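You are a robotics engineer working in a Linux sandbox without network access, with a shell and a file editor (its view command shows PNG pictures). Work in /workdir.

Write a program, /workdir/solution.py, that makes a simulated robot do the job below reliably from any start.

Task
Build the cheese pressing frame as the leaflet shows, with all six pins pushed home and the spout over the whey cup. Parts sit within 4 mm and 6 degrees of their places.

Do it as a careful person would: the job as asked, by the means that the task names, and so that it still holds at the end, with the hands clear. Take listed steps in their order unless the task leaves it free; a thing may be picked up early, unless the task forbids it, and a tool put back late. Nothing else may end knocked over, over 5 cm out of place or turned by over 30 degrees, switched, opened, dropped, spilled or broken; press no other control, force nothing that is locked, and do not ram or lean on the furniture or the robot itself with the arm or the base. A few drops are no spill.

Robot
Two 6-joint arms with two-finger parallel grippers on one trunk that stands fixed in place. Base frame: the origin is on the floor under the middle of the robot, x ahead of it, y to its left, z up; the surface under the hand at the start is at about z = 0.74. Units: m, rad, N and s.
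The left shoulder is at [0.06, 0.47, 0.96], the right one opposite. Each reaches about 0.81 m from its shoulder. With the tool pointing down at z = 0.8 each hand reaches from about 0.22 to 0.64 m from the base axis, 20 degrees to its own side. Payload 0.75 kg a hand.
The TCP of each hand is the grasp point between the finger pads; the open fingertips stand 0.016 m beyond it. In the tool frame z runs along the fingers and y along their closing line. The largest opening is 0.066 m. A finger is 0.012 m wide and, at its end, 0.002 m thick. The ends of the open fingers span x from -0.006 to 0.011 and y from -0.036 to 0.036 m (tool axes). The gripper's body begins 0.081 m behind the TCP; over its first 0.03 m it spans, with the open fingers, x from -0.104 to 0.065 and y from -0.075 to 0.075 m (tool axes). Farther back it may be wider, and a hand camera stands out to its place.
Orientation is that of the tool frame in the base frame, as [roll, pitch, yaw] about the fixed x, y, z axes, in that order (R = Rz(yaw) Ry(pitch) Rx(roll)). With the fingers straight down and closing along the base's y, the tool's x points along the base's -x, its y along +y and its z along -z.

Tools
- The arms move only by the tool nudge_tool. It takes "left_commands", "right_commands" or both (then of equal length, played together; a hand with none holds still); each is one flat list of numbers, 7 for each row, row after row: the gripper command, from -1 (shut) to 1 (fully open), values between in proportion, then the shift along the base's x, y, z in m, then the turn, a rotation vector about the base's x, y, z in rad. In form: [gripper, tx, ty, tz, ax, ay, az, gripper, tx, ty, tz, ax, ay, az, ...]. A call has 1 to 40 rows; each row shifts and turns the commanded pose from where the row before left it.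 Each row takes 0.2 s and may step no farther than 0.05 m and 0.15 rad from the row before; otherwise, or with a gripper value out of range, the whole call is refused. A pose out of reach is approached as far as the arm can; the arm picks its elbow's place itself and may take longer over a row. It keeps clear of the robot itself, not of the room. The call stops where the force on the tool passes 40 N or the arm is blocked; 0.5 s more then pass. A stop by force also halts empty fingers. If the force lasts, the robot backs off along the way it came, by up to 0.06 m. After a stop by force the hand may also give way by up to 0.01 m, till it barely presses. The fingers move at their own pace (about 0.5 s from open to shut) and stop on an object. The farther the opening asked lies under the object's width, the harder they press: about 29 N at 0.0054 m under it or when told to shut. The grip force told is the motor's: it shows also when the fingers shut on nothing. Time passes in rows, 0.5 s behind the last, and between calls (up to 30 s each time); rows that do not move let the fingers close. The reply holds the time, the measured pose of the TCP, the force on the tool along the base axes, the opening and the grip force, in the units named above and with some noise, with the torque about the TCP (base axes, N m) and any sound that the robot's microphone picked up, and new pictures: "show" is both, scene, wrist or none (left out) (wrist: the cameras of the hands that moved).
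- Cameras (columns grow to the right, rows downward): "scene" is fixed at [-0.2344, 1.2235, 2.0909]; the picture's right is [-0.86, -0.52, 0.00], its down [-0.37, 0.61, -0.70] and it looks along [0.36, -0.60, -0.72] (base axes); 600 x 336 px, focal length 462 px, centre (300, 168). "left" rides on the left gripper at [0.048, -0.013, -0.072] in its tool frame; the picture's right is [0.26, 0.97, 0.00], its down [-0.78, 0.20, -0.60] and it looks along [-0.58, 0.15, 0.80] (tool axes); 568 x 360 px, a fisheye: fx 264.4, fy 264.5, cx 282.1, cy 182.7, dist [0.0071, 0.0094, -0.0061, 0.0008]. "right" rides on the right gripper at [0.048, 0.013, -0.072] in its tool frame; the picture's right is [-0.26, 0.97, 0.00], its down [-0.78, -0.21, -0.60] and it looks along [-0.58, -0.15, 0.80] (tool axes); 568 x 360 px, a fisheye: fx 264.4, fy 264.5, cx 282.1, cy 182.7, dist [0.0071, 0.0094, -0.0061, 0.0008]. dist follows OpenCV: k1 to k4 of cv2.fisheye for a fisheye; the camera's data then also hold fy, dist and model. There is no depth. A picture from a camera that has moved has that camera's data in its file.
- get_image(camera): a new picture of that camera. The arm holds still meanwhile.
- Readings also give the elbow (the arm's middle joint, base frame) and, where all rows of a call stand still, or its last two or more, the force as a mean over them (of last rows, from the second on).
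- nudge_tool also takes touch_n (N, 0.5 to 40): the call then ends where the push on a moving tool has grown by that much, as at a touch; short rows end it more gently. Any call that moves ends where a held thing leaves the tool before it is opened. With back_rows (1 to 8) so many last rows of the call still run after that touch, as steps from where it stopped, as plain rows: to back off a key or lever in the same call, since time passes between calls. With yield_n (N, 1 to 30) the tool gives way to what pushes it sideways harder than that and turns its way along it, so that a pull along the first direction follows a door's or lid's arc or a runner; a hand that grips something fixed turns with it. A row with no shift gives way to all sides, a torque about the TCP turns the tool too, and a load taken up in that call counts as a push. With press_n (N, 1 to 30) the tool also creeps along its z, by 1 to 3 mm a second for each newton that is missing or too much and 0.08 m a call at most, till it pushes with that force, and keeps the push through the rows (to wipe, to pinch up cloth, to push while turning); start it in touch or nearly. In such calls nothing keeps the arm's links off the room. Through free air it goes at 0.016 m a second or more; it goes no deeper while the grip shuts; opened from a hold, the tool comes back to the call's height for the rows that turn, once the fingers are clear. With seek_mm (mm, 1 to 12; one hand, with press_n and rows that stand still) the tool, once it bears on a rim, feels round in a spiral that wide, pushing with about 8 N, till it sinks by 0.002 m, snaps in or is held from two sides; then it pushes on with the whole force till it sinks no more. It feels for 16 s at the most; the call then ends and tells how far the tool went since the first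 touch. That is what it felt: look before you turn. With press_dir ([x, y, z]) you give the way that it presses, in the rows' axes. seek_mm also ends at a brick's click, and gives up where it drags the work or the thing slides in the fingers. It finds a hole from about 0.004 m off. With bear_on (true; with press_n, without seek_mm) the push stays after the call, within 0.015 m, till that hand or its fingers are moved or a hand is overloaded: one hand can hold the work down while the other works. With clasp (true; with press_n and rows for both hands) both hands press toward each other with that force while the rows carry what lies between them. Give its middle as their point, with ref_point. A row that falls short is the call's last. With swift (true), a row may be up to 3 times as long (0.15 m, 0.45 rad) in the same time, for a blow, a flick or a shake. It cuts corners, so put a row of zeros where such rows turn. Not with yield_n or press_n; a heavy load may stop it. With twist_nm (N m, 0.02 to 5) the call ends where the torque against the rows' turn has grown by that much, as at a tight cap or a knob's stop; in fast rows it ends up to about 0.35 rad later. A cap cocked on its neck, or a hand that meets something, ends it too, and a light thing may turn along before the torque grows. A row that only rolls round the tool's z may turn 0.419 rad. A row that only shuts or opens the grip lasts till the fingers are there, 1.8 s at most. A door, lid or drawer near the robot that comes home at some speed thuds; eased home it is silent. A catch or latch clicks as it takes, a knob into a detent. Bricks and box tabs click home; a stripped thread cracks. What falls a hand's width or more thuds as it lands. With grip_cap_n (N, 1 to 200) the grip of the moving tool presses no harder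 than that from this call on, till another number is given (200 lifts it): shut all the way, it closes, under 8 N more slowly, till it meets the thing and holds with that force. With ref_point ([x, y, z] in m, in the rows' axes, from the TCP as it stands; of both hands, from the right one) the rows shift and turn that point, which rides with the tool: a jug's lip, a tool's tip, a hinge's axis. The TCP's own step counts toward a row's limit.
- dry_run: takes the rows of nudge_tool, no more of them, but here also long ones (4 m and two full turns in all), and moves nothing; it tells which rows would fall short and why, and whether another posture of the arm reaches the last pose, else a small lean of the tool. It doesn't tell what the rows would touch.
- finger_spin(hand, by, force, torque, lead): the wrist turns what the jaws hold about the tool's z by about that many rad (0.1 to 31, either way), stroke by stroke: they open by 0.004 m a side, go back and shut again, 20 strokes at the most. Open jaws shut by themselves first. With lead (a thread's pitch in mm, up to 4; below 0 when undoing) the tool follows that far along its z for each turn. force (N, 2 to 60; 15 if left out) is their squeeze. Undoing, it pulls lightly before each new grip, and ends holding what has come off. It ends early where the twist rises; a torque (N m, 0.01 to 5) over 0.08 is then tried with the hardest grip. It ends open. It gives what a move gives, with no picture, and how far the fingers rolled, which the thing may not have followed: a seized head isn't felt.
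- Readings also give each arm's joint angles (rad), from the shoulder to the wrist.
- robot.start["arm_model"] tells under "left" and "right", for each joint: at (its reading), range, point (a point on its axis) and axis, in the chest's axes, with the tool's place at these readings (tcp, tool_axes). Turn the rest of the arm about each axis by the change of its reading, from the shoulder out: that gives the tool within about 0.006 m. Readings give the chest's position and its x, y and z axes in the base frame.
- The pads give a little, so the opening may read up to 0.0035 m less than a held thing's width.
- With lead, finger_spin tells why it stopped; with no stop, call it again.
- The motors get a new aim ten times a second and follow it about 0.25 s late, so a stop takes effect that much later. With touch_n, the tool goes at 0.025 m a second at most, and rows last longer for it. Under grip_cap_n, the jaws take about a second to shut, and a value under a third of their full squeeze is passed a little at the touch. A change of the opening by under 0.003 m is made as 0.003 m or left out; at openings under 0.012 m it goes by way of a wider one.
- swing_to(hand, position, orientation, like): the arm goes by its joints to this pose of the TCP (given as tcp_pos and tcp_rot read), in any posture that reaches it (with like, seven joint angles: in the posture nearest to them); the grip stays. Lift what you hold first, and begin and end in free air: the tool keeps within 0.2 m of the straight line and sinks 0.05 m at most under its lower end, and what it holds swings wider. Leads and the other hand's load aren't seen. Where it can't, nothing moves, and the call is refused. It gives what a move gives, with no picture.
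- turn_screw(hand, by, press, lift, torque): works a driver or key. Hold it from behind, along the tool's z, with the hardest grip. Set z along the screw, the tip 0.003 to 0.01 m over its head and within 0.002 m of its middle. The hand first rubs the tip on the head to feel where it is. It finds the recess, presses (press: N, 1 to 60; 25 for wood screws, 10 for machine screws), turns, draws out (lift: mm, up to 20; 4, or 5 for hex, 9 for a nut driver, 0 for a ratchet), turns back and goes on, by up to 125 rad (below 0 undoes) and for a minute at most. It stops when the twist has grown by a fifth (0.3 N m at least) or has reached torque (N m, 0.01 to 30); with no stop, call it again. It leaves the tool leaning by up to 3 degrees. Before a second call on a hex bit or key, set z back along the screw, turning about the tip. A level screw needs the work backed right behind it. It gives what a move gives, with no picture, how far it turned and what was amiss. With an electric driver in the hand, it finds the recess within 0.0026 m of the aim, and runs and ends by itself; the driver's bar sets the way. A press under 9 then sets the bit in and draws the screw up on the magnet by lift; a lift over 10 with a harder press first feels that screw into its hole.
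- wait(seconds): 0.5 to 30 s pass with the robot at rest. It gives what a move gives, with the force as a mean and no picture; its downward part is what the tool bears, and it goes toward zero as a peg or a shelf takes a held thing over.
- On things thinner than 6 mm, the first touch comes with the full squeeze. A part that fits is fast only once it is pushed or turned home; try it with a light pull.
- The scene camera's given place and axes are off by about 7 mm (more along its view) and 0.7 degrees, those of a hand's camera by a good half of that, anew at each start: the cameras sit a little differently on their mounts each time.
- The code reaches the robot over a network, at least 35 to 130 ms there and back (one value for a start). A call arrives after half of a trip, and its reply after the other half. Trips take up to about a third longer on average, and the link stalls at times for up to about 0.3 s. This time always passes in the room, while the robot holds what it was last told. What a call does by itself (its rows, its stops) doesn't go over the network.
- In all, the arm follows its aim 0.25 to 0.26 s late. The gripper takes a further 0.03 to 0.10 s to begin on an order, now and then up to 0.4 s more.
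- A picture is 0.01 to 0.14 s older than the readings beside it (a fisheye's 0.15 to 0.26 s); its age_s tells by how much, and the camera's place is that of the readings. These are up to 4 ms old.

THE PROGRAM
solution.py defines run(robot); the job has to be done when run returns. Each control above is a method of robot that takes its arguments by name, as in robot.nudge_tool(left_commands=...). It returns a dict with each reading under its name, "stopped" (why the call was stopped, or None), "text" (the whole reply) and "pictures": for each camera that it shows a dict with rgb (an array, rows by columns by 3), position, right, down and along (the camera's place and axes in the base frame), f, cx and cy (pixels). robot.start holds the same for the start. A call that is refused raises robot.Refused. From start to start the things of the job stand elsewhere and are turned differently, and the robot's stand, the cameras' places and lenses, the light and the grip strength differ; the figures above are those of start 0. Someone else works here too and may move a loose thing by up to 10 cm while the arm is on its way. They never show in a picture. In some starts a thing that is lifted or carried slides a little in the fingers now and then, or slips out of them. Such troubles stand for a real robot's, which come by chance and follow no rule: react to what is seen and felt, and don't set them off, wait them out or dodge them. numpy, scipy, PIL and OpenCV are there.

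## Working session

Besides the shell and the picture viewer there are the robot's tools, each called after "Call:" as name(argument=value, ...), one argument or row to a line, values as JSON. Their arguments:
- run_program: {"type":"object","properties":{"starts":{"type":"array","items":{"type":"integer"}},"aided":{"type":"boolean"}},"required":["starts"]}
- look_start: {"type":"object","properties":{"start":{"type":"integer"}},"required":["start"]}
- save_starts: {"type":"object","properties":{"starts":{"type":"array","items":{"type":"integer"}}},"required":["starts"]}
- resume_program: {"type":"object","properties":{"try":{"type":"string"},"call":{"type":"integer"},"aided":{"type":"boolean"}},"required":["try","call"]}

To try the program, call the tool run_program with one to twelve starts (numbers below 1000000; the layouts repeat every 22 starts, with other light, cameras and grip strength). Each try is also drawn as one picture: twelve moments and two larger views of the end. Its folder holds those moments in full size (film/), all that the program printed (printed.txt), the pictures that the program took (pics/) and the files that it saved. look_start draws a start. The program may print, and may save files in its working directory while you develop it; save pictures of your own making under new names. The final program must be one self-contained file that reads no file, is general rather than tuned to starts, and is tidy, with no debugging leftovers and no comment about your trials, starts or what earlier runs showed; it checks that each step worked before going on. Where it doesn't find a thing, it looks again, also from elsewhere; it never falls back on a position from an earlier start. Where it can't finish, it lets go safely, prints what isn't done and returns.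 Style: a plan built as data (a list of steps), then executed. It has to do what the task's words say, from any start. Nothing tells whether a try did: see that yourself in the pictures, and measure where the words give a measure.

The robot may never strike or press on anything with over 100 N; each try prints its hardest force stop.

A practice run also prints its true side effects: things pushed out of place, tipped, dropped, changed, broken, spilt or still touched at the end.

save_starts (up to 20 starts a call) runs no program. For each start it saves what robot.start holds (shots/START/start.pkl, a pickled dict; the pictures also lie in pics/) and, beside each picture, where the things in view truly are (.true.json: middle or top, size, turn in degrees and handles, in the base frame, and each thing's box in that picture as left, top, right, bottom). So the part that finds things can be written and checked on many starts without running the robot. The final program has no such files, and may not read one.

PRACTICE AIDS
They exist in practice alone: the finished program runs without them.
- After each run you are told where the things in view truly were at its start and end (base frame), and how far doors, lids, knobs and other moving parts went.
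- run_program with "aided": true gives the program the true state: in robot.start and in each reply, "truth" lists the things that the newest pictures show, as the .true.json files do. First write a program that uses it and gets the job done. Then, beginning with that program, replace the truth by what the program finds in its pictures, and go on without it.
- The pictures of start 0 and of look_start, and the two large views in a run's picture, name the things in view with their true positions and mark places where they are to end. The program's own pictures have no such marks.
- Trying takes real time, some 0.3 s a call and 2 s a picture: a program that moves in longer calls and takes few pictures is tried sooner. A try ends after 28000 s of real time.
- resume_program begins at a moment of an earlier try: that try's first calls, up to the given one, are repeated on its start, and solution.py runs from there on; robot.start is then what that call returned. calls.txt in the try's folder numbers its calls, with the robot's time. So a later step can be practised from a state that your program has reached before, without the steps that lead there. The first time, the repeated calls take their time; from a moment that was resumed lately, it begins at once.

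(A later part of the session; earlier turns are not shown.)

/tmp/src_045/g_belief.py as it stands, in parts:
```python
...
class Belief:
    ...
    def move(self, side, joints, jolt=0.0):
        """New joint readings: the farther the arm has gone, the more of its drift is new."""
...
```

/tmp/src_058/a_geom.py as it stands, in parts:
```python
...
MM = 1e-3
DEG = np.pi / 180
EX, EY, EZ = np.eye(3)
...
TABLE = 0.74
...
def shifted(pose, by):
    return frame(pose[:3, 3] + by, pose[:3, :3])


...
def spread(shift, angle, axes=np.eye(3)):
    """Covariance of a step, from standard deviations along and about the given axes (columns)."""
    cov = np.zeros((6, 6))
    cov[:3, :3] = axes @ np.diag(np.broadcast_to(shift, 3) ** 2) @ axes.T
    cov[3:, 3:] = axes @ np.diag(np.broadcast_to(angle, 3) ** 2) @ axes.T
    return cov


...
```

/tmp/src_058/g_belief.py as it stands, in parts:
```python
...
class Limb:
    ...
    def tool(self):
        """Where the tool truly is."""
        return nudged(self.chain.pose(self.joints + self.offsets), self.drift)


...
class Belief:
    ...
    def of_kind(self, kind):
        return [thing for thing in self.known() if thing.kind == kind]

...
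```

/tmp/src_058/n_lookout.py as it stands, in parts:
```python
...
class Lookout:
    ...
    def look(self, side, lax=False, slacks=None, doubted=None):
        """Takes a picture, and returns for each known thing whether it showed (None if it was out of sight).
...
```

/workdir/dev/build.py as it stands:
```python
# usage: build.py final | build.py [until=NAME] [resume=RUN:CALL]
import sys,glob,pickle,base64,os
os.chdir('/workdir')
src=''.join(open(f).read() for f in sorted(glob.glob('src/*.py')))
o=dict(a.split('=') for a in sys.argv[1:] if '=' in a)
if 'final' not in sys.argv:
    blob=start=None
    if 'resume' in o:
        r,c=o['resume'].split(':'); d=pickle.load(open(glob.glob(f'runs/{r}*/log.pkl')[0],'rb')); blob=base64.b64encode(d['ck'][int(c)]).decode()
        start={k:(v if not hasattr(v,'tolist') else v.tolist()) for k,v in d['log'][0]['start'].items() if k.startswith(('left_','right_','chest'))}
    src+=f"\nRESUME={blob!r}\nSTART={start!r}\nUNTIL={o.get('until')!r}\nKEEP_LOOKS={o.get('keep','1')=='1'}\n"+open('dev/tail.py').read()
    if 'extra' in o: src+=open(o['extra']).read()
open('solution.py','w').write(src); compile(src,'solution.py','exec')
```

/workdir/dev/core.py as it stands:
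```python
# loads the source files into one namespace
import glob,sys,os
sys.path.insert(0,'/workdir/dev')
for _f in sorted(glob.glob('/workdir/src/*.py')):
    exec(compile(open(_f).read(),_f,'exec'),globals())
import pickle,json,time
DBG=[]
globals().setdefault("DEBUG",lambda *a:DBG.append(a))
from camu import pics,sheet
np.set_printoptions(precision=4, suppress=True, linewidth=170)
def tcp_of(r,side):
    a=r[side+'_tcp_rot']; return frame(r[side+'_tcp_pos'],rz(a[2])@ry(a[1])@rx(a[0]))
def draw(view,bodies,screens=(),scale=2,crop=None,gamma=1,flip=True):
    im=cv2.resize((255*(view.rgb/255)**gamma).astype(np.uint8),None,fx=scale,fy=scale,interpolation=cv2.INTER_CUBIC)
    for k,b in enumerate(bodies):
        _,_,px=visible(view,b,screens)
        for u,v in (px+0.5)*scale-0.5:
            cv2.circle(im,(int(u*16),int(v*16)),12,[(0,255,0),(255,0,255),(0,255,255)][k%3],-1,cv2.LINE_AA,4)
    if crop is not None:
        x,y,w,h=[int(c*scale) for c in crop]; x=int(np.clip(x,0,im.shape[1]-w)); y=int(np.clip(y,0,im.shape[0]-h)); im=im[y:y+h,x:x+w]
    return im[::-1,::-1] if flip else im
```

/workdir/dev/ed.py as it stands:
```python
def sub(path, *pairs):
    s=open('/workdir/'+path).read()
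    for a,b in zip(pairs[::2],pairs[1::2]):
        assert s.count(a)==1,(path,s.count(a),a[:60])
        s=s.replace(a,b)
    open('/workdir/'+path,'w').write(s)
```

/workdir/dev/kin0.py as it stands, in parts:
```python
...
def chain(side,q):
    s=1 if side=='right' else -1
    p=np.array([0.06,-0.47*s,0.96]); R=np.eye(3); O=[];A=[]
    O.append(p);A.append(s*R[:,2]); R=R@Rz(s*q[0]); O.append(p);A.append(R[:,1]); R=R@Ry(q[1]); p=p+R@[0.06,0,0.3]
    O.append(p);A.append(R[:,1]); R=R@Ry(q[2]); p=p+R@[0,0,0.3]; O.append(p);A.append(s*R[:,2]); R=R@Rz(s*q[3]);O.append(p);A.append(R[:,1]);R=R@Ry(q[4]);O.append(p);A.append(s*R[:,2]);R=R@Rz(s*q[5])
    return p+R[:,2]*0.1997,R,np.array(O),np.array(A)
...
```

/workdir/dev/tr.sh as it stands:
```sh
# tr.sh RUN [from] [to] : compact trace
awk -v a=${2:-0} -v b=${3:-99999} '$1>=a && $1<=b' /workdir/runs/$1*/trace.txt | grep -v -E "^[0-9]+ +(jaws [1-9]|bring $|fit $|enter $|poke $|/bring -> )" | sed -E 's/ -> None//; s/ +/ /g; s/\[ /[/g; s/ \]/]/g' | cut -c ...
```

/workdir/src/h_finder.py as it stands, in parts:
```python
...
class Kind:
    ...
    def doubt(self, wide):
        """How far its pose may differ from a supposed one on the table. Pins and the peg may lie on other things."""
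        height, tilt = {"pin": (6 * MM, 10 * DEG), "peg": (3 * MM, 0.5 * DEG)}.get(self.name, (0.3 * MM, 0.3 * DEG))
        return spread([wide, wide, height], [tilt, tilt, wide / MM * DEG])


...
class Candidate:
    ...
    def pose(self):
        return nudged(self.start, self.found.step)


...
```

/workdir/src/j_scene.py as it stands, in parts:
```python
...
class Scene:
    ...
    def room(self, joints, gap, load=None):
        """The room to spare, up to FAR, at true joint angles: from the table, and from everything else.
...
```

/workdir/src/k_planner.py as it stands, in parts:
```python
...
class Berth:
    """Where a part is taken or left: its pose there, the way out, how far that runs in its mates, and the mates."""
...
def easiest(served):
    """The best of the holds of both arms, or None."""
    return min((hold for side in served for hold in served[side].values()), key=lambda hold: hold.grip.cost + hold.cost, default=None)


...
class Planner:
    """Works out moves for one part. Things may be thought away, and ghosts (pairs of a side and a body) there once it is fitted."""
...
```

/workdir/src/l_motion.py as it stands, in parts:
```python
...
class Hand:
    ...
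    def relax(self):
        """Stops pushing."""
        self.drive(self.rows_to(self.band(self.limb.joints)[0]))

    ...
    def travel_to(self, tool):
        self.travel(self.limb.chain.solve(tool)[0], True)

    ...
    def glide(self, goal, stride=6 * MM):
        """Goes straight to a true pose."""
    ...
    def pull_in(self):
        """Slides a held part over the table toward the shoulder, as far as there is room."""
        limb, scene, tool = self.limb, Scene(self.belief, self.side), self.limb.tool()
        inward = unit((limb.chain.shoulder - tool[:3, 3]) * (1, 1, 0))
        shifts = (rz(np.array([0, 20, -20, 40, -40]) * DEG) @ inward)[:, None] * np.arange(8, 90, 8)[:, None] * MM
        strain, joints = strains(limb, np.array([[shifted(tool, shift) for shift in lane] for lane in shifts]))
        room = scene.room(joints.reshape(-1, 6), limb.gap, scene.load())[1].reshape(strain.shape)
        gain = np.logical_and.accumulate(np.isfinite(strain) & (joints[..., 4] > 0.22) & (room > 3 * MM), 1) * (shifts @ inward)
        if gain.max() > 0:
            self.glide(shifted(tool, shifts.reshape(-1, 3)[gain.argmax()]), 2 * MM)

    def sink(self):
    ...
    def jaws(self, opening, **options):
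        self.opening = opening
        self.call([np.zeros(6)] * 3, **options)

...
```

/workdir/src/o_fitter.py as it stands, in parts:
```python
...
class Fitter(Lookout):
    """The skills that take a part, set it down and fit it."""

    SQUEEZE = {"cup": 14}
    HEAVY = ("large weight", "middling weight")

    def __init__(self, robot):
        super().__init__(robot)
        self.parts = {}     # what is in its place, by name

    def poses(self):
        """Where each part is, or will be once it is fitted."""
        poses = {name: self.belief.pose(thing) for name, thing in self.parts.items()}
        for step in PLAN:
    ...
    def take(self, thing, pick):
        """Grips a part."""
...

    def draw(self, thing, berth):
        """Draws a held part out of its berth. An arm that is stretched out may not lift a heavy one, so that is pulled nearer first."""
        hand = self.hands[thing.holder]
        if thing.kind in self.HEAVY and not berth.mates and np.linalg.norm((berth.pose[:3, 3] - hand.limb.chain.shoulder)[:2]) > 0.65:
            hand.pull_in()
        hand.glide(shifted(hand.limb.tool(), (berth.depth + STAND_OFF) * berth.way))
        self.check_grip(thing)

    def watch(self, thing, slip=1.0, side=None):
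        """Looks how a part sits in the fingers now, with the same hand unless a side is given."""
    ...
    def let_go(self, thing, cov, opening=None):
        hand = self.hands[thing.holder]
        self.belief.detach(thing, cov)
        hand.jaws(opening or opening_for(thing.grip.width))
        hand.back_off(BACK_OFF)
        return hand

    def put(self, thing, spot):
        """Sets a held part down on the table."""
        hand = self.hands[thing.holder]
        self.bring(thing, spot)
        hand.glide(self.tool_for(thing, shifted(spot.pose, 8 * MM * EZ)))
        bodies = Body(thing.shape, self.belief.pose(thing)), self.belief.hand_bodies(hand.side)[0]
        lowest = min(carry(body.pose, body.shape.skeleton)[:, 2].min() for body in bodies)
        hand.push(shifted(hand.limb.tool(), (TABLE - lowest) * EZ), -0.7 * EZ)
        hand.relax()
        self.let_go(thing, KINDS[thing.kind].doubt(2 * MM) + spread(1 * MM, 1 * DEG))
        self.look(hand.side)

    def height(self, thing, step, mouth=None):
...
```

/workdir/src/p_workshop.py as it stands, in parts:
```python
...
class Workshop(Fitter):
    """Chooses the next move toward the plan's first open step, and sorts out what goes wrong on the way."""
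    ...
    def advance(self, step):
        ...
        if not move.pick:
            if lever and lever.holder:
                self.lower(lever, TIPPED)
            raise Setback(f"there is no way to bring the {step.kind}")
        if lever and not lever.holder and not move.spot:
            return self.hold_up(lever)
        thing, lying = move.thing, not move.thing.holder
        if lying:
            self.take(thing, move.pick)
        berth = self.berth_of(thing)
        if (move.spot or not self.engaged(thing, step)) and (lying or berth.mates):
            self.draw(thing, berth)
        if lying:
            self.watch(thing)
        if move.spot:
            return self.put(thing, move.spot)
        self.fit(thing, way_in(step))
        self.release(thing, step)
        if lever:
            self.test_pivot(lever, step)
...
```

```bash
cd /workdir; ls -t dev/x*.py | head -10; for r in 053 054 055 056 057 058 059 060; do echo == $r; cut -c1-170 runs/${r}_*/printed.txt | head -14; done
```

```text
dev/x61.py
dev/x60.py
dev/x1.py
dev/x6.py
dev/x5.py
dev/x4.py
dev/x3.py
dev/x2.py
== 053
start 172.9 [0.531, 1.155, 0.0, 0.763, 0.005, 0.487, -0.04] [0.6761, -0.1075, 0.7764] [15.3, 9.1, -8.3] 
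fast 174.4 [0.576, 1.154, 0.0, 0.756, 0.026, 0.56, -0.066] [0.6502, -0.0828, 0.7707] [2.9, 2.0, -1.4] stopped in row 5 (right hand): the force
up4 177.4 [0.574, 1.105, 0.0, 0.763, 0.023, 0.637, -0.063] [0.6463, -0.087, 0.7932] [3.5, 2.1, -7.0] 
down 178.4 [0.574, 1.105, 0.0, 0.766, 0.023, 0.609, -0.063] [0.6497, -0.0848, 0.7953] [8.7, 6.0, -3.9] 
up8 180.2 [0.574, 1.065, 0.0, 0.738, 0.021, 0.707, -0.061] [0.6469, -0.0867, 0.823] [2.1, 1.8, -7.7] 
down 181.7 [0.574, 1.073, 0.0, 0.759, 0.021, 0.627, -0.061] [0.6525, -0.0829, 0.818] [1.5, 1.4, 1.4] 
up12 183.1 [0.576, 1.059, 0.0, 0.723, 0.019, 0.73, -0.058] [0.6479, -0.0859, 0.8314] [2.8, 1.4, -8.0] 
down 185.1 [0.576, 1.086, 0.0, 0.764, 0.021, 0.609, -0.058] [0.652, -0.083, 0.8092] [3.2, 1.0, -0.4] 
up16 186.3 [0.576, 1.07, 0.0, 0.731, 0.019, 0.709, -0.058] [0.6472, -0.0858, 0.8221] [2.2, 1.4, -7.0] 
down 187.9 [0.576, 1.072, 0.0, 0.761, 0.021, 0.627, -0.059] [0.6524, -0.0826, 0.8187] [0.9, 1.2, 1.0] 
up24 188.9 [0.576, 1.07, 0.0, 0.737, 0.019, 0.721, -0.058] [0.6447, -0.0878, 0.818] [9.2, 4.9, -10.9] 
down 190.5 [0.576, 1.072, 0.0, 0.754, 0.021, 0.644, -0.059] [0.6514, -0.0831, 0.8198] [4.3, 3.0, -1.4] 
== 054
start 172.9 [1.155, 0.763] 0.7761 [14.0, 7.5, -8.7] 
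up0.0050 175.9 [1.152, 0.764] 0.7763 [-4.6, -2.4, -0.5] stopped in row 13 (r
== 055
start 172.8 [0.531, 1.155, 0.0, 0.763, 0.005, 0.487, -0.04] 0.7761 [14.0, 7.5, -8.7] [0.14, -0.08, -0.01] 
up 174.0 [0.531, 1.154, 0.0, 0.763, 0.0, 0.497, -0.038] 0.7761 [12.0, 7.5, -9.3] [-0.03, -0.06, 0.0] 
up 175.2 [0.531, 1.152, 0.0, 0.764, 0.002, 0.494, -0.038] 0.7774 [21.0, 12.1, -12.8] [-0.04, 0.19, 0.0] 
up 176.4 [0.531, 1.152, 0.0, 0.764, 0.007, 0.492, -0.042] 0.7782 [30.3, 18.2, -16.2] [-0.08, 0.1, 0.02] 
up 177.7 [0.531, 1.15, 0.0, 0.764, 0.003, 0.496, -0.038] 0.7785 [28.5, 15.9, -18.5] [-0.02, -0.01, -0.02] 
up 179.1 [0.531, 1.15, 0.0, 0.763, 0.002, 0.503, -0.038] 0.7782 [-5.3, -3.5, -1.1] [0.05, -0.16, -0.01] stopped in row 3 (ri
== 056
start [1.155 0.763 0.487] 0.7761 [14.0, 7.5, -8.7] 
A [1.15  0.752 0.52 ] 0.7803 [3.0, 2.1, -7.1] 
A [1.147 0.721 0.553] 0.7904 [1.2, 0.4, -7.6] 
A [1.145 0.682 0.592] 0.8039 [3.0, 1.3, -6.7] 
A [1.143 0.648 0.627] 0.8155 [1.9, 1.2, -7.6] 
A [1.14 0.6  0.67] 0.8323 [-3.5, -2.5, -5.7] 
A [1.136 0.536 0.721] 0.856 [-9.9, -6.7, -3.0] 
 pre [1.147 0.52  0.742] 0.8521 [-4.8, -2.8, -5.0] 
B [1.145 0.489 0.77 ] 0.8629 [-4.8, -2.7, -4.6] 
B [1.14  0.433 0.815] 0.8858 [-11.8, -8.1, -3.0] 
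B [1.138 0.417 0.836] 0.8903 [-10.5, -6.2, -2.9] 
B [1.141 0.372 0.871] 0.9033 [-6.9, -4.5, -2.8] 
B [1.175 0.276 0.934] 0.9112 [-2.9, -1.6, -3.5] 
B [1.182 0.257 0.958] 0.9121 [0.0, -1.0, -4.3] 
== 057
start [1.155 0.763 0.487] 0.7761 [14.0, 7.5, -8.7] 
T [1.152 0.763 0.501] 0.7762 [17.7, 10.8, -9.9] 
T [1.152 0.766 0.515] 0.7743 [19.7, 11.3, -12.9] 
T [1.15  0.766 0.531] 0.773 [19.7, 11.1, -14.1] 
q2q5 [1.15  0.766 0.541] 0.7723 [26.4, 14.5, -17.4] 
q2q5 [1.148 0.766 0.553] 0.7714 [28.9, 17.4, -18.9] 
q2q5 [1.147 0.766 0.572] 0.7697 [25.5, 15.1, -19.6] 
q2q5 [1.148 0.764 0.583] 0.7688 [-1.6, -1.2, -1.7] stopped in row 2 (ri
== 058
  at [1.166 0.778 0.494] aim 1.151 [-4.7, -1.9, 0.1] 
V1 [0.998 0.789 0.684] aim 0.951 [13.9, 8.3, -6.2] 
  at [1.166 0.78  0.497] aim 1.151 [-6.6, -3.1, -0.4] 
V2 [1.04  0.784 0.649] aim 0.991 [12.6, 7.9, -6.7] 
  at [1.161 0.787 0.497] aim 1.151 [-5.8, -3.1, 0.8] 
V3 [1.157 0.752 0.565] aim 1.157 [3.6, 2.4, -1.9] stopped in row 13 
  at [1.157 0.763 0.503] aim 1.151 [-7.1, -4.0, -1.5] 
V4 [1.154 0.691 0.59 ] aim 1.154 [1.1, 0.5, -1.2] stopped in row 6 (
  at [1.155 0.766 0.49 ] aim 1.151 [5.6, 2.9, -2.5] 
  edge [1.141 0.744 0.492] aim 1.101 [4.0, 1.6, -7.2] 
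V5 [1.14  0.737 0.607] aim 1.14 [-0.2, -0.6, -1.4] stopped in row 7 (
  at [1.148 0.763 0.499] aim 1.151 [-12.2, -7.0, -0.2] 
V1 [1.145 0.738 0.653] aim 1.145 [-2.7, -1.1, -1.1] stopped in row 9 (
  at [1.148 0.763 0.487] aim 1.151 [3.7, 2.2, -1.0] 
== 059
elf, rows, ways); e.update(q1=self.limb.joints.copy(), centre1=self.bias + e['aim'] - self.aim, bias=self.bias.copy(), call=STATE['calls']); LOG.append(e)
    ~~~~~~^^^^^^^^^^^^^^^^^^
  File "solution.py", line 1992, in drive
    raise Setback(f"the {self.side} arm was stopped: {stopped}")
<run_path>.Setback: the right arm was stopped: stopped in row 11 (right hand): the force on the tool passed its limit at 40 N (the readings are from after the stop); the 

calls 64 pics 3 real 19 s, in calls 18 s; 
== 060
haul36 [0.963 1.21  0.271] aim [0.72  1.443] [0.624, -0.1356, 0.7593] [-10.3, -5.2, 0.6] stopped in row 29 
  restart [0.859 1.201 0.372] aim [0.813 1.21 ] [0.6291, -0.1334, 0.8186] [0.8, 0.4, -7.2] 
  back [1.211 0.693 0.468] aim [1.191 0.726] [0.6843, -0.103, 0.7676] [-6.6, -3.0, 0.1] 
haul24 [1.201 0.733 0.466] aim [0.72  1.443] [0.678, -0.1067, 0.7598] [-12.5, -6.4, 0.7] stopped in row 7 (
  restart [1.201 0.7   0.564] aim [1.051 0.733] [0.6726, -0.1103, 0.7606] [4.9, 3.0, -3.5] stopped in row 6 (
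  back [1.187 0.742 0.452] aim [1.191 0.726] [0.6804, -0.1063, 0.7672] [-9.8, -6.2, 0.4] 
haul14 [1.176 0.778 0.454] aim [0.72  1.443] [0.6732, -0.1091, 0.7591] [-12.5, -7.7, 0.7] stopped in row 7 (
  restart [1.169 0.763 0.546] aim [1.026 0.778] [0.6652, -0.1127, 0.7586] [1.6, 0.9, -1.4] stopped in row 6 (
  back [1.185 0.74  0.447] aim [1.191 0.726] [0.682, -0.1057, 0.7703] [-8.3, -3.9, 0.4] 
haul36 [1.18  0.778 0.447] aim [0.72  1.443] [0.6736, -0.1087, 0.7581] [-8.1, -5.2, 1.3] stopped in row 8 (
  restart [1.169 0.759 0.548] aim [1.03  0.778] [0.6665, -0.1134, 0.7601] [0.5, 0.8, -0.2] stopped in row 6 (
  back [1.187 0.733 0.459] aim [1.191 0.726] [0.6809, -0.1048, 0.7704] [-11.6, -6.4, 1.1] 
haul24 [1.182 0.771 0.463] aim [0.72  1.443] [0.6732, -0.1095, 0.7582] [-11.6, -7.3, 0.9] stopped in row 8 (
  restart [1.168 0.735 0.576] aim [1.032 0.771] [0.6692, -0.1129, 0.7675] [-3.4, -3.2, -2.2] stopped in row 6 (
```

```bash
cd /workdir; cat > /tmp/e.py <<'E'
import sys; sys.path.insert(0,'dev')
from ed import sub
sub('src/l_motion.py','''"""Slides a held part over the table toward the shoulder, as far as there is room."""''','''"""Slides a held part over the table toward the shoulder, as far as there is room. Returns whether there was any."""''',
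'''        if gain.max() > 0:
            self.glide(shifted(tool, shifts.reshape(-1, 3)[gain.argmax()]), 2 * MM)
''','''        if gain.max() > 10 * MM:
            self.glide(shifted(tool, shifts.reshape(-1, 3)[gain.argmax()]), 2 * MM)
        return gain.max() > 10 * MM
''')
sub('src/o_fitter.py','''    HEAVY = ("large weight", "middling weight")
''','''    LIFTING_REACH = {"large weight": 0.63, "middling weight": 0.68}
''','''    def draw(self, thing, berth):
        """Draws a held part out of its berth. An arm that is stretched out may not lift a heavy one, so that is pulled nearer first."""
        hand = self.hands[thing.holder]
        if thing.kind in self.HEAVY and not berth.mates and np.linalg.norm((berth.pose[:3, 3] - hand.limb.chain.shoulder)[:2]) > 0.65:
            hand.pull_in()
        hand.glide(''','''    def drag(self, thing):
        """Slides a heavy part nearer and lets go of it, if the arm is stretched out too far to lift it. Returns whether it has."""
        hand, place = self.hands[thing.holder], self.belief.pose(thing)[:3, 3]
        far = np.linalg.norm((place - hand.limb.chain.shoulder)[:2]) > self.LIFTING_REACH.get(thing.kind, np.inf)
        dragged = far and place[2] < TABLE + 0.05 and hand.pull_in()
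        if dragged:
            hand.relax()
            self.leave(thing)
        return dragged

    def draw(self, thing, berth):
        """Draws a held part out of its berth."""
        hand = self.hands[thing.holder]
        hand.glide(''','''        hand.relax()
        self.let_go(thing, KINDS[thing.kind].doubt(2 * MM) + spread(1 * MM, 1 * DEG))
        self.look(hand.side)
''','''        self.leave(thing)

    def leave(self, thing):
        """Lets go of a part that stands on the table."""
        hand = self.hands[thing.holder]
        hand.relax()
        self.let_go(thing, KINDS[thing.kind].doubt(2 * MM) + spread(1 * MM, 1 * DEG))
        self.look(hand.side)
''','''            hand.relax()
            self.leave(thing)
''','''            self.leave(thing)
''')
sub('src/p_workshop.py','''            self.take(thing, move.pick)
        berth''','''            self.take(thing, move.pick)
            if self.drag(thing):
                return None
        berth''')
E
python /tmp/e.py; cat > dev/x62.py <<'E'
def work(self):
    b = self.belief; w = b.of_kind('large weight')[0]; hand = self.hands['right']
    for rep in range(5):
        pick = easiest(Planner(b, w).picks); self.take(w, pick)
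        print('at', b.pose(w)[:3, 3] * 1e3, hand.limb.joints * 100)
        if not self.drag(w): break
    self.draw(w, Berth(b.pose(w))); self.watch(w); low = hand.limb.tool(); print(low[:3, 3] * 1e3, hand.limb.joints * 100)
    def attempt(tag, f):
        try: f(); print(tag, 'ok', hand.limb.joints[[1, 2, 4]] * 100)
        except Setback as e: print(tag, str(e)[:50], hand.limb.joints[[1, 2, 4]] * 100); raise Until
    for rep in range(4):
        hand.jaws(0.0); hand.jaws(0.0)
        attempt('peg', lambda: hand.travel_to(shifted(low, np.array([-0.1, 0.05, 0.22]))))
        attempt('low', lambda: hand.travel_to(shifted(low, -0.005 * EZ))); attempt('up', lambda: hand.glide(low))
    raise Until
Workshop.work = work
E
python dev/build.py extra=dev/x62.py resume=052:52
```

```text
(no output)
```

Call:
resume_program(
  try="052_start60",
  call=52,
)

```text
start 60: the program ran to its end; ended at 273 s after 63 calls; force stops 0; side effects: wj weight0 is still touched; picture: runs/062_start60/film.png
truly, at the start (base frame, m): tall post middle [0.621, 0.541, 0.753], turned 80.0 degrees; short post middle [0.506, 0.423, 0.753], turned 66.0 degrees; spouted dish middle [0.575, -0.033, 0.754], turned 0.0 degrees; baby cheese mould middle [0.677, -0.286, 0.77], turned 79.0 degrees; blue follower middle [0.294, 0.149, 0.755], turned 179.0 degrees; guide bar middle [0.663, 0.286, 0.749], turned 92.0 degrees; forked plunger middle [0.29, 0.566, 0.75], turned -109.0 degrees; press lever middle [0.594, 0.202, 0.751], turned -85.0 degrees; weight peg middle [0.462, -0.214, 0.78], turned -88.0 degrees; knobbed pin middle [0.294, 0.232, 0.748], turned 21.0 degrees; knobbed pin middle [0.313, 0.301, 0.748], turned -120.0 degrees; knobbed pin middle [0.464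, -0.032, 0.748], turned -157.0 degrees; knobbed pin middle [0.339, -0.285, 0.748], turned 124.0 degrees; knobbed pin middle [0.473, -0.276, 0.748], turned 71.0 degrees; knobbed pin middle [0.606, -0.212, 0.748], turned -75.0 degrees; large iron weight middle [0.683, -0.104, 0.748], turned 3.0 degrees
truly, at the end (base frame, m): tall post middle [0.621, 0.541, 0.753], turned 80.0 degrees; short post middle [0.506, 0.423, 0.753], turned 66.0 degrees; spouted dish middle [0.575, -0.033, 0.754], turned 0.0 degrees; baby cheese mould middle [0.677, -0.286, 0.77], turned 79.0 degrees; blue follower middle [0.294, 0.149, 0.755], turned 179.0 degrees; guide bar middle [0.663, 0.286, 0.749], turned 92.0 degrees; forked plunger middle [0.29, 0.566, 0.75], turned -109.0 degrees; press lever middle [0.594, 0.202, 0.751], turned -85.0 degrees; weight peg middle [0.462, -0.214, 0.78], turned -88.0 degrees; knobbed pin middle [0.294, 0.232, 0.748], turned 21.0 degrees; knobbed pin middle [0.313, 0.301, 0.748], turned -120.0 degrees; knobbed pin middle [0.464, -0.032, 0.748], turned -157.0 degrees; knobbed pin middle [0.339, -0.285, 0.748], turned 124.0 degrees; knobbed pin middle [0.473, -0.276, 0.748], turned 71.0 degrees; knobbed pin middle [0.606, -0.212, 0.748], turned -75.0 degrees; large iron weight middle [0.598, -0.154, 0.762], turned 3.0 degrees
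at [ 681.9 -101.7  739.4] [ 53.8 120.   74.3  -2.8  44.8   0.7]
at [ 661.9 -114.2  738.8] [ 53.8 112.6  84.8  -2.8  51.7   0.2]
at [ 600.5 -149.8  739.4] [ 46.4 101.1  99.8  28.4  82.4 236.1]
[ 593.8 -158.8  773.6] [ 46.3  97.5 100.6  26.9  86.7 238.6]
peg ok [ 50.6 109.6 118.9]
low ok [99.3 99.  86.9]
up ok [ 97.3 101.   87.3]
peg ok [ 51.1 109.1 120.1]
low ok [98.9 99.8 85.3]
up ok [98.1 99.8 88.3]
peg ok [ 51.3 108.6 120.8]
low ok [ 98.3 101.2  85.3]
up ok [98.1 98.8 88. ]
peg ok [ 51.5 109.8 119. ]
low ok [99.  99.5 86.9]
up ok [98.2 99.8 87.8]
calls 115 pics 9 real 141 s, in calls 138 s;
```

```bash
cd /workdir
python dev/build.py
```

```text
(no output)
```

Call:
run_program(
  starts=[82],
)

```text
start 82: the program ran to its end; ended at 1540 s after 759 calls; force stops 0; side effects: none; picture: runs/063_start82/film.png
truly, at the start (base frame, m): tall post middle [0.621, 0.541, 0.753], turned 80.0 degrees; short post middle [0.506, 0.423, 0.753], turned 66.0 degrees; spouted dish middle [0.575, -0.033, 0.754], turned 0.0 degrees; baby cheese mould middle [0.677, -0.286, 0.77], turned 79.0 degrees; blue follower middle [0.294, 0.149, 0.755], turned 179.0 degrees; guide bar middle [0.663, 0.286, 0.749], turned 92.0 degrees; forked plunger middle [0.29, 0.566, 0.75], turned -109.0 degrees; press lever middle [0.594, 0.202, 0.751], turned -85.0 degrees; weight peg middle [0.462, -0.214, 0.78], turned -88.0 degrees; knobbed pin middle [0.294, 0.232, 0.748], turned 21.0 degrees; knobbed pin middle [0.313, 0.301, 0.748], turned -120.0 degrees; knobbed pin middle [0.464, -0.032, 0.748], turned -157.0 degrees; knobbed pin middle [0.339, -0.285, 0.748], turned 124.0 degrees; knobbed pin middle [0.473, -0.276, 0.748], turned 71.0 degrees; knobbed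 pin middle [0.606, -0.212, 0.748], turned -75.0 degrees; large iron weight middle [0.683, -0.104, 0.748], turned 3.0 degrees
truly, at the end (base frame, m): tall post middle [0.48, 0.285, 0.857], turned 90.0 degrees; short post middle [0.48, 0.115, 0.837], turned 90.0 degrees; spouted dish middle [0.462, 0.201, 0.775], turned -90.0 degrees; baby cheese mould middle [0.479, 0.201, 0.794], turned -165.0 degrees; blue follower middle [0.481, 0.201, 0.821], turned -147.0 degrees; guide bar middle [0.479, 0.198, 0.884], turned -90.0 degrees; forked plunger middle [0.479, 0.198, 0.895], turned 90.0 degrees; press lever middle [0.48, 0.168, 0.936], turned -90.0 degrees; weight peg middle [0.462, -0.214, 0.78], turned -88.0 degrees; knobbed pin middle [0.471, 0.115, 0.782], turned -90.0 degrees; knobbed pin middle [0.477, 0.115, 0.902], turned -90.0 degrees; knobbed pin middle [0.472, 0.284, 0.782], turned -103.0 degrees; knobbed pin middle [0.405, -0.234, 0.748], turned -68.0 degrees; knobbed pin middle [0.477, 0.286, 0.902], turned -94.0 degrees; knobbed pin middle [0.606, -0.212, 0.748], turned -75.0 degrees; large iron weight middle [0.683, -0.104, 0.748], turned 3.0 degrees
right socket pin: the jaws have not caught the pin
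right socket pin: the pin is not where it was
mould: the right arm was stopped: stopped in row 6 (right hand): the held thing left the tool; the commanded pose is now the measured one
pivot pin: the jaws have not caught the pin
pivot pin: the pin is not where it was
pivot pin: the jaws have not caught the pin
pivot pin: the pin is not where it was
pivot pin: the jaws have not caught the pin
pivot pin: the jaws have not caught the pin
pivot pin: the pin is not where it was
pivot pin: the jaws have not caught the pin
pivot pin: the pin is not where it was
pivot pin: the jaws have not caught the pin
HOPELESS the pivot pin could not be fitted
calls 759 pics 173 real 1645 s, in calls 1509 s; shortpost@53 tallpost@86 rightsock@119 rightsock@133 rightsock@136 leftsocke@182 cup@215 dish@248 dish@270 mould@312 mould@329 mould@353 follower@384 guidebar@414 guidebar@437 rightbarp@483 leftbarpi@517 leftbarpi@541 plunger@575 lever@607 pivotpin@673 pivotpin@687 pivotpin@691 pivotpin@702 pivotpin@705 pivotpin@717 pivotpin@730 pivotpin@733 pivotpin@744 pivotpin@747
```

```bash
cd /workdir; bash dev/tr.sh 063 673 759 | cut -c1-190
```

```text
673 look l 16 dtool [-0.2 1.3 0.7]
673 review -> True off[0.5 2.3 -0.1] rot[0. -0.4 0.6] h-0.5
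673 ==== STEP pivot pin call 673
673 next_move pin -> move pin 2.1 via [27.2 -14.1 74.8] 
673 take pin right c0.0+0.4 w22 gap42 z[0 0 -100] x[0 100 0] at[-11 -3 20] MK
676 travel_to err[0.1 -0.8 -0.4 0.2 0.2 0.]
678 look r 4 dtool [-0.1 1.8 1.2]
680 glide err[-0.1 0. 0.7 -0.1 -0.4 0.4]
681 look r 4 dtool [-0. 0.3 0.7]
682 glide err[0. 0.1 -0.5 -0. 0.1 -0.]
683 steer err[-0.2 -0.5 -0.3 -0. 0.2 -0.1]
684 steer err[-0.2 -0.5 0.5 0. 0.2 -0.3]
685 jaws 0.0m 0.0
687 glide err[0.5 -0.7 -0.1 -0. -0.3 -0.1]
687 /take !! Setback('the jaws have not caught the pin')
687 SETBACK the jaws have not caught the pin
687 ==== STEP pivot pin call 687
687 next_move pin -> move pin 2.1 via [27.2 -13.1 74.8] 
687 take pin right c0.0+0.4 w22 gap42 z[0 0 -100] x[0 -100 0] at[-11 3 20] MK
689 travel_to err[0.3 0.3 -0.1 0. -0.1 0.2]
691 look r 4 dtool [-0.6 -0.8 1.3]
691 /take !! Setback('the pin is not where it was')
691 SETBACK the pin is not where it was
691 ==== STEP pivot pin call 691
691 next_move pin -> move pin 2.4 via [27.4 0.3 74.8] 
691 take pin right c0.0+0.5 w22 gap42 z[0 -26 -97] x[0 -97 26] at[-11 7 19] MK
692 travel_to err[-0.8 -0.3 0.3 -0.1 0.1 -0.5]
693 look r 4 dtool [0.1 -0.3 0.8]
695 glide err[-0.6 0. -0.2 0. -0.3 0.2]
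696 look r 3 dtool [-0.2 -0.7 0.1]
697 glide err[-0.1 -0.3 -0. 0. -0. 0.]
698 steer err[0.3 0.5 -0.1 -0. 0.1 -0.]
699 steer err[0.4 0.2 -0. -0.1 0.1 -0.2]
700 jaws 0.0m 0.0
702 glide err[1. 0.7 0.5 0.2 -0. 0.2]
702 /take !! Setback('the jaws have not caught the pin')
702 SETBACK the jaws have not caught the pin
702 ==== STEP pivot pin call 702
702 next_move pin -> move pin 2.3 via [27.3 -5.2 74.8] 
702 take pin right c0.1+0.4 w22 gap42 z[0 0 -100] x[0 -100 0] at[-11 3 20] MK
703 travel_to err[0.7 0.5 1.2 0.2 0. -0.]
705 look r 4 dtool [-0.3 -0.6 2.4]
705 /take !! Setback('the pin is not where it was')
705 SETBACK the pin is not where it was
705 ==== STEP pivot pin call 705
705 next_move pin -> move pin 3.0 via [26.6 -8.1 74.8] 
705 take pin right c0.1+0.8 w22 gap42 z[0 -50 -87] x[0 -87 50] at[-11 10 17] MK
707 travel_to err[-1.6 -0. -0.2 -0.1 0.2 -0.1]
708 look r 6 dtool [-0.6 1.2 1.1]
710 glide err[0.5 -1.4 -1.4 0.3 -0.4 0.8]
711 look r 4 dtool [-0.1 0.6 0.6]
712 glide err[0. 0. -0.4 -0.2 0.4 0.1]
713 steer err[0.4 -0. 0.3 -0.3 0.7 0.3]
714 steer err[0. -0.2 -0.4 -0.3 0.7 0.2]
715 jaws 0.0m 0.0
717 glide err[0.7 0.4 2.3 0.1 -0.2 0.5]
717 /take !! Setback('the jaws have not caught the pin')
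717 SETBACK the jaws have not caught the pin
717 ==== STEP pivot pin call 717
717 next_move pin -> move pin 2.2 via [27.2 -6.1 74.8] 
717 take pin right c0.1+0.4 w22 gap42 z[0 0 -100] x[0 100 0] at[-11 -3 20] MK
719 travel_to err[0.1 0.3 0.7 -0.1 -0.3 -0.]
721 look r 10 dtool [-2.7 -0.5 1.7]
723 glide err[1.4 -2.7 -3.6 0. 0.1 -0.2]
724 look r 8 dtool [-0.5 -0.7 1.1]
725 glide err[-0.2 0. -0.3 -0.1 0.2 0.2]
726 steer err[-0.1 0.2 -0.6 -0.4 0.5 0.2]
727 steer err[-0.6 0.4 0.6 -0.3 0.5 0.2]
728 jaws 0.0m 0.0
730 glide err[3. 1.1 2.5 0.2 -0.7 0.2]
730 /take !! Setback('the jaws have not caught the pin')
730 SETBACK the jaws have not caught the pin
730 ==== STEP pivot pin call 730
730 next_move pin -> move pin 2.4 via [27.1 -0.6 74.8] 
730 take pin right c0.0+0.4 w22 gap42 z[0 0 -100] x[0 100 0] at[-11 -3 20] MK
731 travel_to err[-2. -1.5 -2.7 -0.1 0.7 0.1]
733 look r 9 dtool [-1.2 -0.9 1.4]
733 /take !! Setback('the pin is not where it was')
733 SETBACK the pin is not where it was
733 ==== STEP pivot pin call 733
733 next_move pin -> move pin 2.1 via [27.1 -13.6 74.8] 
733 take pin right c0.0+0.4 w22 gap42 z[0 0 -100] x[0 100 0] at[-11 -3 20] MK
734 travel_to err[-1.4 -1. 1.2 -0.3 -0.2 -0.3]
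735 look r 12 dtool [-0.4 0.2 0.3]
737 glide err[0.9 0.6 -0.2 0.1 0.2 0.]
738 look r 7 dtool [-0.3 -0.2 0.3]
739 glide err[0.1 -0.7 -1. -0. -0.3 0.2]
740 steer err[-0.8 1.3 0.5 0.1 -0.4 -0.]
741 steer err[0.6 -0.2 0.5 0.1 -0.5 0.1]
742 jaws 0.0m 0.0
744 glide err[1.4 0.5 0.4 0.1 0. -0.1]
744 /take !! Setback('the jaws have not caught the pin')
744 SETBACK the jaws have not caught the pin
744 ==== STEP pivot pin call 744
744 next_move pin -> move pin 2.3 via [26.7 5.4 74.8] 
744 take pin right c0.0+0.4 w22 gap42 z[0 0 -100] x[0 100 0] at[-11 -3 20] MK
745 travel_to err[-1.7 -0.8 0.5 -0. 0.1 0.1]
747 look r 11 dtool [-0.6 -0.2 0.5]
747 /take !! Setback('the pin is not where it was')
747 SETBACK the pin is not where it was
747 ==== STEP pivot pin call 747
747 next_move pin -> move pin 2.4 via [26.7 -13.1 74.8] 
747 take pin right c0.2+0.5 w22 gap42 z[0 -26 -97] x[0 97 -26] at[-11 1 20] MK
748 travel_to err[-1.1 -0.1 -0.8 -0.1 -0. -0.1]
749 look r 14 dtool [-0.6 0.3 1.]
751 glide err[1.2 -0.2 0. 0.1 0. -0.2]
752 look r 11 dtool [-0.6 -0.5 0.6]
753 glide err[0.4 0. -0.4 -0.3 0.3 0.2]
754 steer err[-0. -0. -0.4 -0.3 0.2 0.2]
755 steer err[-0.2 -0.9 0.2 -0.2 0.3 0.1]
756 jaws 0.0m 0.0
758 glide err[-0.2 1.4 0.9 0.6 -0.5 0.3]
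758 /take !! Setback('the jaws have not caught the pin')
758 SETBACK the jaws have not caught the pin
```

```bash
cd /workdir; bash dev/tr.sh 063 119 152 | cut -c1-190; cat src/i_grips.py
```

```text
119 look l 11 dtool [0.1 0.7 -0.3]
119 review -> True off[-0.2 1.7 1.5] rot[-1. -0.1 -0.9] h1.6
119 ==== STEP right socket pin call 119
119 next_move pin -> move pin 0.7 
119 take pin right c0.3+0.0 w16 gap36 z[50 0 -87] x[-87 0 -50] at[-16 0 12]
123 travel_to err[-0.7 -0.1 0.9 0. 0.1 -0.]
124 look r 8 dtool [1. 0.1 1.5]
126 glide err[0.2 -0.1 -3.2 0.1 0. 0.1]
127 look r 5 dtool [0.3 0.1 0.2]
128 glide err[-1.1 -0.6 -0.2 -0.5 0.2 -0.1]
129 steer err[0.5 0.4 0.3 -0.2 -0.2 -0.2]
130 steer err[-0.4 -0.5 0.3 -0.3 -0. -0.2]
131 jaws 0.0m 0.0
133 glide err[0.7 0.1 1.7 0.1 -0.4 0.4]
133 /take !! Setback('the jaws have not caught the pin')
133 SETBACK the jaws have not caught the pin
133 ==== STEP right socket pin call 133
133 next_move pin -> move pin 0.6 
133 take pin right c0.2+0.0 w16 gap36 z[50 0 -87] x[-87 0 -50] at[-16 0 12]
134 travel_to err[0.8 -0.4 0.8 -0.1 0. 0.1]
136 look r 6 -pin dtool [0.6 -0.1 0.9]
136 /take !! Setback('the pin is not where it was')
136 SETBACK the pin is not where it was
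136 ==== STEP right socket pin call 136
138 look r 10 NEW pin dtool [-0.1 -0.5 0.8]
138 next_move pin -> move pin 0.9 
138 take pin left c0.0+0.7 w16 gap36 z[37 0 -93] x[93 0 37] at[-20 0 10]
141 travel_to err[-0.2 0.8 -1.3 0.3 0. 0.2]
143 look l 7 dtool [-0.1 0.5 0.9]
145 glide err[-0.4 -0.1 -0. 0.1 0.1 0.]
146 look l 6 dtool [-0.8 0.1 0.2]
147 glide err[-0.2 0.2 0.6 -0.2 0.1 -0.1]
148 steer err[-0.1 -0.6 0.4 -0.3 0.1 -0.]
149 steer err[-0.7 0.1 -0.3 -0.3 0.2 -0.]
150 jaws 0.0m 14.6
151 glide err[-0.1 1.2 -1.5 0.1 -0.2 0.2]
152 look l 5 held:True dtool [-0.2 -0.3 0.8] dheld [0.2 -0. -0.9 0.1 0.6 -0.3]


# ---------------------------------------------------------------- grips

@dataclass(eq=False)
class Grip:
    """A way to hold a part. A makeshift one is only good for setting the part down elsewhere."""
    tool: np.ndarray        # the tool's pose in the part's frame
    pad: np.ndarray         # where the pads touch, in the tool's frame
    width: float
    cost: float
    makeshift: bool = False


def grips_at(point, closing, down, width, below, tilts, cost=0.0, skew=0, makeshift=False):
    """Grips on a point (mm) with the fingertips reaching so far below it, for tilts about the closing line.

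    The tilts are given with their costs; a positive one leans the fingers toward closing x down.
    Each comes twice: with the camera on the leading side and on the trailing side.
    """
    closing, down = np.array(closing, float), np.array(down, float)
    skewing = turn(np.cross(closing, down) * skew * DEG)
    for (tilt, extra), sign in itertools.product(tilts.items(), (1, -1)):
        z = skewing @ turn(closing * tilt * DEG) @ down
        y = skewing @ closing * sign
        sunk = below - (width / 2 + 8) * abs(np.sin(skew * DEG))
        pad = np.array([3.2, 0, 16 - (sunk - 5 * abs(np.sin(tilt * DEG))) / np.cos(tilt * DEG)]) * MM
        rotation = np.column_stack([np.cross(y, z), y, z])
        yield Grip(frame(np.array(point) * MM - rotation @ pad, rotation), pad, width * MM, cost + extra,
                   makeshift or skew != 0)


def either_way(tilts):
    return {sign * tilt: cost for tilt, cost in tilts.items() for sign in (1, -1)}


LEANS = {0: 0.0, 12: 0.0, 22: 0.05, 30: 0.15, 37: 0.35, 43: 0.7, 50: 1.3}
STRETCHES = {40: 1.2, 44: 1.3, 47: 1.4, 50: 1.5, 54: 1.7}


def stick_grips(heights, width):
    """For the posts and the plunger, which lie on their side and are fitted upright."""
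    below, tilts = width / 2 - 2.5, either_way({0: 0.5, 12: 0.3, 22: 0.05, 30: 0.0, 37: 0.2, 43: 0.6})
    for height, cost in heights.items():
        yield from grips_at((0, 0, height), EX, EY, width, below, tilts, cost)
    for skew in (-22, -14, 14, 22):
        yield from grips_at((0, 0, min(heights)), EX, EY, width, below, either_way({0: 0, 20: 0}), abs(skew) / 15, skew)


def beam_grips(places, width, height, makeshift=False):
    below = height / 2 - 2.2
    for y, cost in places.items():
        yield from grips_at((0, y, height / 2), EX, -EZ, width, below, either_way(LEANS), cost, makeshift=makeshift)
        for skew in (-24, -16, -9, 9, 16, 24):
            yield from grips_at((0, y, height / 2), EX, -EZ, width, below, either_way({0: 0, 22: 0}), cost + abs(skew) / 10, skew)


def lever_grips():
    """Only grips between the forks can fit the lever. Those on its round eye leave the hand free to lean toward its shoulder."""
    yield from beam_grips({38: 0.0, 30: 0.1, 46: 0.1}, 10.8, 20.6)
    yield from beam_grips({-28: 0.1, -50: 0.0, -75: 0.2, -105: 0.6}, 10.8, 20.6, True)
    for closing in rz(np.array([-40, -20, 20]) * DEG)[:, :, 0]:
        yield from grips_at((0, -150.2, 10.3), closing, -EZ, 32, 8.1, either_way({22: 0.1, 37: 0.35, 50: 0.8}), 1.2, makeshift=True)


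def wall_grips(angles, radius, z, below):
    for outward in rz(angles * DEG)[:, :, 0]:
        yield from grips_at(radius * outward + z * EZ, outward, -EZ, 3.7, below, either_way(LEANS))


def skewed_grips(angles, radius, z, below, skews):
    """Grips on the near wall of a vessel that stands too far off for any other."""
    for outward, skew in itertools.product(rz(angles * DEG)[:, :, 0], skews):
        yield from grips_at(radius * outward + z * EZ, outward, -EZ, 3.7, below, either_way({43: 0.7, 50: 1.0, 57: 1.4}), abs(skew) / 12, skew)


def round_grips(z, width, below, highest):
    """Grips across a round part. To stretch for a far one, the very fingertips take it higher up."""
    yield from grips_at((0, 0, z), EX, -EZ, width, below, LEANS)
    yield from grips_at((0, 0, highest), EX, -EZ, width, min(below, 7), STRETCHES)


def pin_grips():
    tilts = either_way({0: 0.5, 12: 0.4, 22: 0.15, 30: 0.0, 37: 0.2})
    yield from grips_at((-13, 0, 0), EY, -EZ, 15.8, 5.8, tilts)
    yield from grips_at((-13, 0, 0), EY, -EZ, 15.8, 3.8, tilts, 0.6)
    for tilt, cost in either_way({0: 0.4, 15: 0.5, 30: 0.8}).items():
        yield from grips_at((-10.8, 0, 5.8), EX, -EZ, 21.6, 2 + 4 * abs(np.sin(tilt * DEG)), {tilt: cost}, makeshift=True)
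        for x in (8, 18):
            yield from grips_at((x, 0, 0), EY, -EZ, 6, 3, {tilt: cost}, x / 20, makeshift=True)


def spins(axis, count):
    return np.array([frame(rotation=rotation) for rotation in turns(axis, np.arange(count) * 2 * np.pi / count)])


# For each part its grips, and the turns that leave it the same.
GRIPS = {kind: (list(grips), symmetries) for kind, (grips, symmetries) in {
    "tall post": (stick_grips({85: 0.0, 102: 0.1}, 25.8), spins(2, 2)),
    "short post": (stick_grips({75: 0.0, 98: 0.2}, 25.8), spins(2, 2)),
    "plunger": (stick_grips({70: 0.3, 84: 0.0, 108: 0.2}, 19.0), spins(2, 2)),
    "guide bar": (beam_grips({0: 0.0, 22: 0.1, -22: 0.1, 45: 0.4, -45: 0.4}, 37.8, 17.6), spins(2, 2)),
    "lever": (lever_grips(), spins(2, 1)),
    "dish": ([*wall_grips(np.arange(-150, 151, 15), 48.2, 14.5, 5), *skewed_grips(np.arange(-150, 151, 30), 48.2, 12.5, 8, (-16, 16))],
             spins(2, 1)),
    "mould": ([*wall_grips(np.zeros(1), 36.2, 52.5, 7.5), *skewed_grips(np.zeros(1), 36.2, 52.5, 10.5, (-24, -12, 12, 24))], spins(2, 24)),
    "cup": (round_grips(20, 43.4, 10, 24), spins(2, 24)),
    "follower": (round_grips(20, 31.4, 9.5, 23), spins(2, 24)),
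    "peg": ([*round_grips(48, 10.4, 12, 62), *grips_at((0, 0, 52), EX, EY, 10.4, 6, {-40: 1.3, -30: 1.4, -18: 1.6, 0: 2})], spins(2, 24)),
    "large weight": (round_grips(8, 54, 5.7, 10), spins(2, 24)),
    "middling weight": (round_grips(8, 44, 5.7, 10), spins(2, 24)),
    "small weight": (round_grips(8, 34, 5.7, 10), spins(2, 24)),
    "pin": (pin_grips(), spins(0, 36)),
}.items()}
MAX_GAP = 66 * MM
```

```bash
cd /workdir; python dev/lg.py 063 678 681 691 693 696 705 c=3 s=1; grep -h "take pin.* w22" runs/*/trace.txt | wc -l; for f in runs/0[3-6]*/trace.txt; do awk -v f=$f '/take pin/ && !/\/take/ {w=$0} /jaws 0.0m/ && w!="" {print f, w, "=>", $NF; w=""}' $f; done | grep -E " w22| w6 " | cut -c6-150
```

```text
22
031_start33/trace.txt 529 take pin right c0.7+0.5 w22 gap42 z[  0 -26 -97] x[  0 -97  26] at[-11   7  19] MK True => 21.0
031_start33/trace.txt 651 take pin left c0.1+0.4 w22 gap42 z[   0    0 -100] x[   0 -100    0] at[-11   3  20] MK True => 9.8
034_start33/trace.txt 529 take pin left c0.7+0.8 w22 gap42 z[  0 -50 -87] x[  0 -87  50] at[-11  10  17] MK True => 21.0
034_start33/trace.txt 657 take pin right c1.5+0.4 w22 gap33 z[   0    0 -100] x[  0 100   0] at[-11  -3  20] MK True => 21.0
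038_start47/trace.txt 500 take pin left c0.1+0.5 w22 gap42 z[  0  26 -97] x[ 0 97 26] at[-11  -7  19] MK True => 20.8
044_start68/trace.txt 657 take pin right c0.0+0.4 w22 gap42 z[   0    0 -100] x[  0 100   0] at[-11  -3  20] MK True => 20.8
046_start89/trace.txt 683 take pin right c0.0+0.4 w22 gap42 z[   0    0 -100] x[  0 100   0] at[-11  -3  20] MK [ 36.2 -27.6  74.8] => 20.8
049_start89/trace.txt 833 take pin right c0.0+0.4 w22 gap42 z[   0    0 -100] x[  0 100   0] at[-11  -3  20] MK => 20.8
049_start89/trace.txt 916 take pin right c0.0+0.8 w6 gap26 z[   0    0 -100] x[100   0   0] at[ 5  0 13] MK => 6.0
050_start50/trace.txt 95 take pin left c0.7+0.4 w22 gap42 z[   0    0 -100] x[   0 -100    0] at[-11   3  20] MK => 0.0
050_start50/trace.txt 108 take pin left c0.6+0.4 w22 gap42 z[   0    0 -100] x[   0 -100    0] at[-11   3  20] MK => 25.4
050_start50/trace.txt 655 take pin right c0.0+0.4 w22 gap42 z[   0    0 -100] x[  0 100   0] at[-11  -3  20] MK => 20.9
051_start60/trace.txt 846 take pin right c0.0+0.4 w22 gap42 z[   0    0 -100] x[  0 100   0] at[-11  -3  20] MK => 21.1
051_start60/trace.txt 955 take pin right c0.0+0.9 w6 gap26 z[ 26   0 -97] x[-97   0 -26] at[ 7  0 15] MK => 6.1
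063_start82/trace.txt 673 take pin right c0.0+0.4 w22 gap42 z[   0    0 -100] x[  0 100   0] at[-11  -3  20] MK => 0.0
063_start82/trace.txt 691 take pin right c0.0+0.5 w22 gap42 z[  0 -26 -97] x[  0 -97  26] at[-11   7  19] MK => 0.0
063_start82/trace.txt 705 take pin right c0.1+0.8 w22 gap42 z[  0 -50 -87] x[  0 -87  50] at[-11  10  17] MK => 0.0
063_start82/trace.txt 717 take pin right c0.1+0.4 w22 gap42 z[   0    0 -100] x[  0 100   0] at[-11  -3  20] MK => 0.0
063_start82/trace.txt 733 take pin right c0.0+0.4 w22 gap42 z[   0    0 -100] x[  0 100   0] at[-11  -3  20] MK => 0.0
063_start82/trace.txt 747 take pin right c0.2+0.5 w22 gap42 z[  0 -26 -97] x[  0  97 -26] at[-11   1  20] MK => 0.0
```

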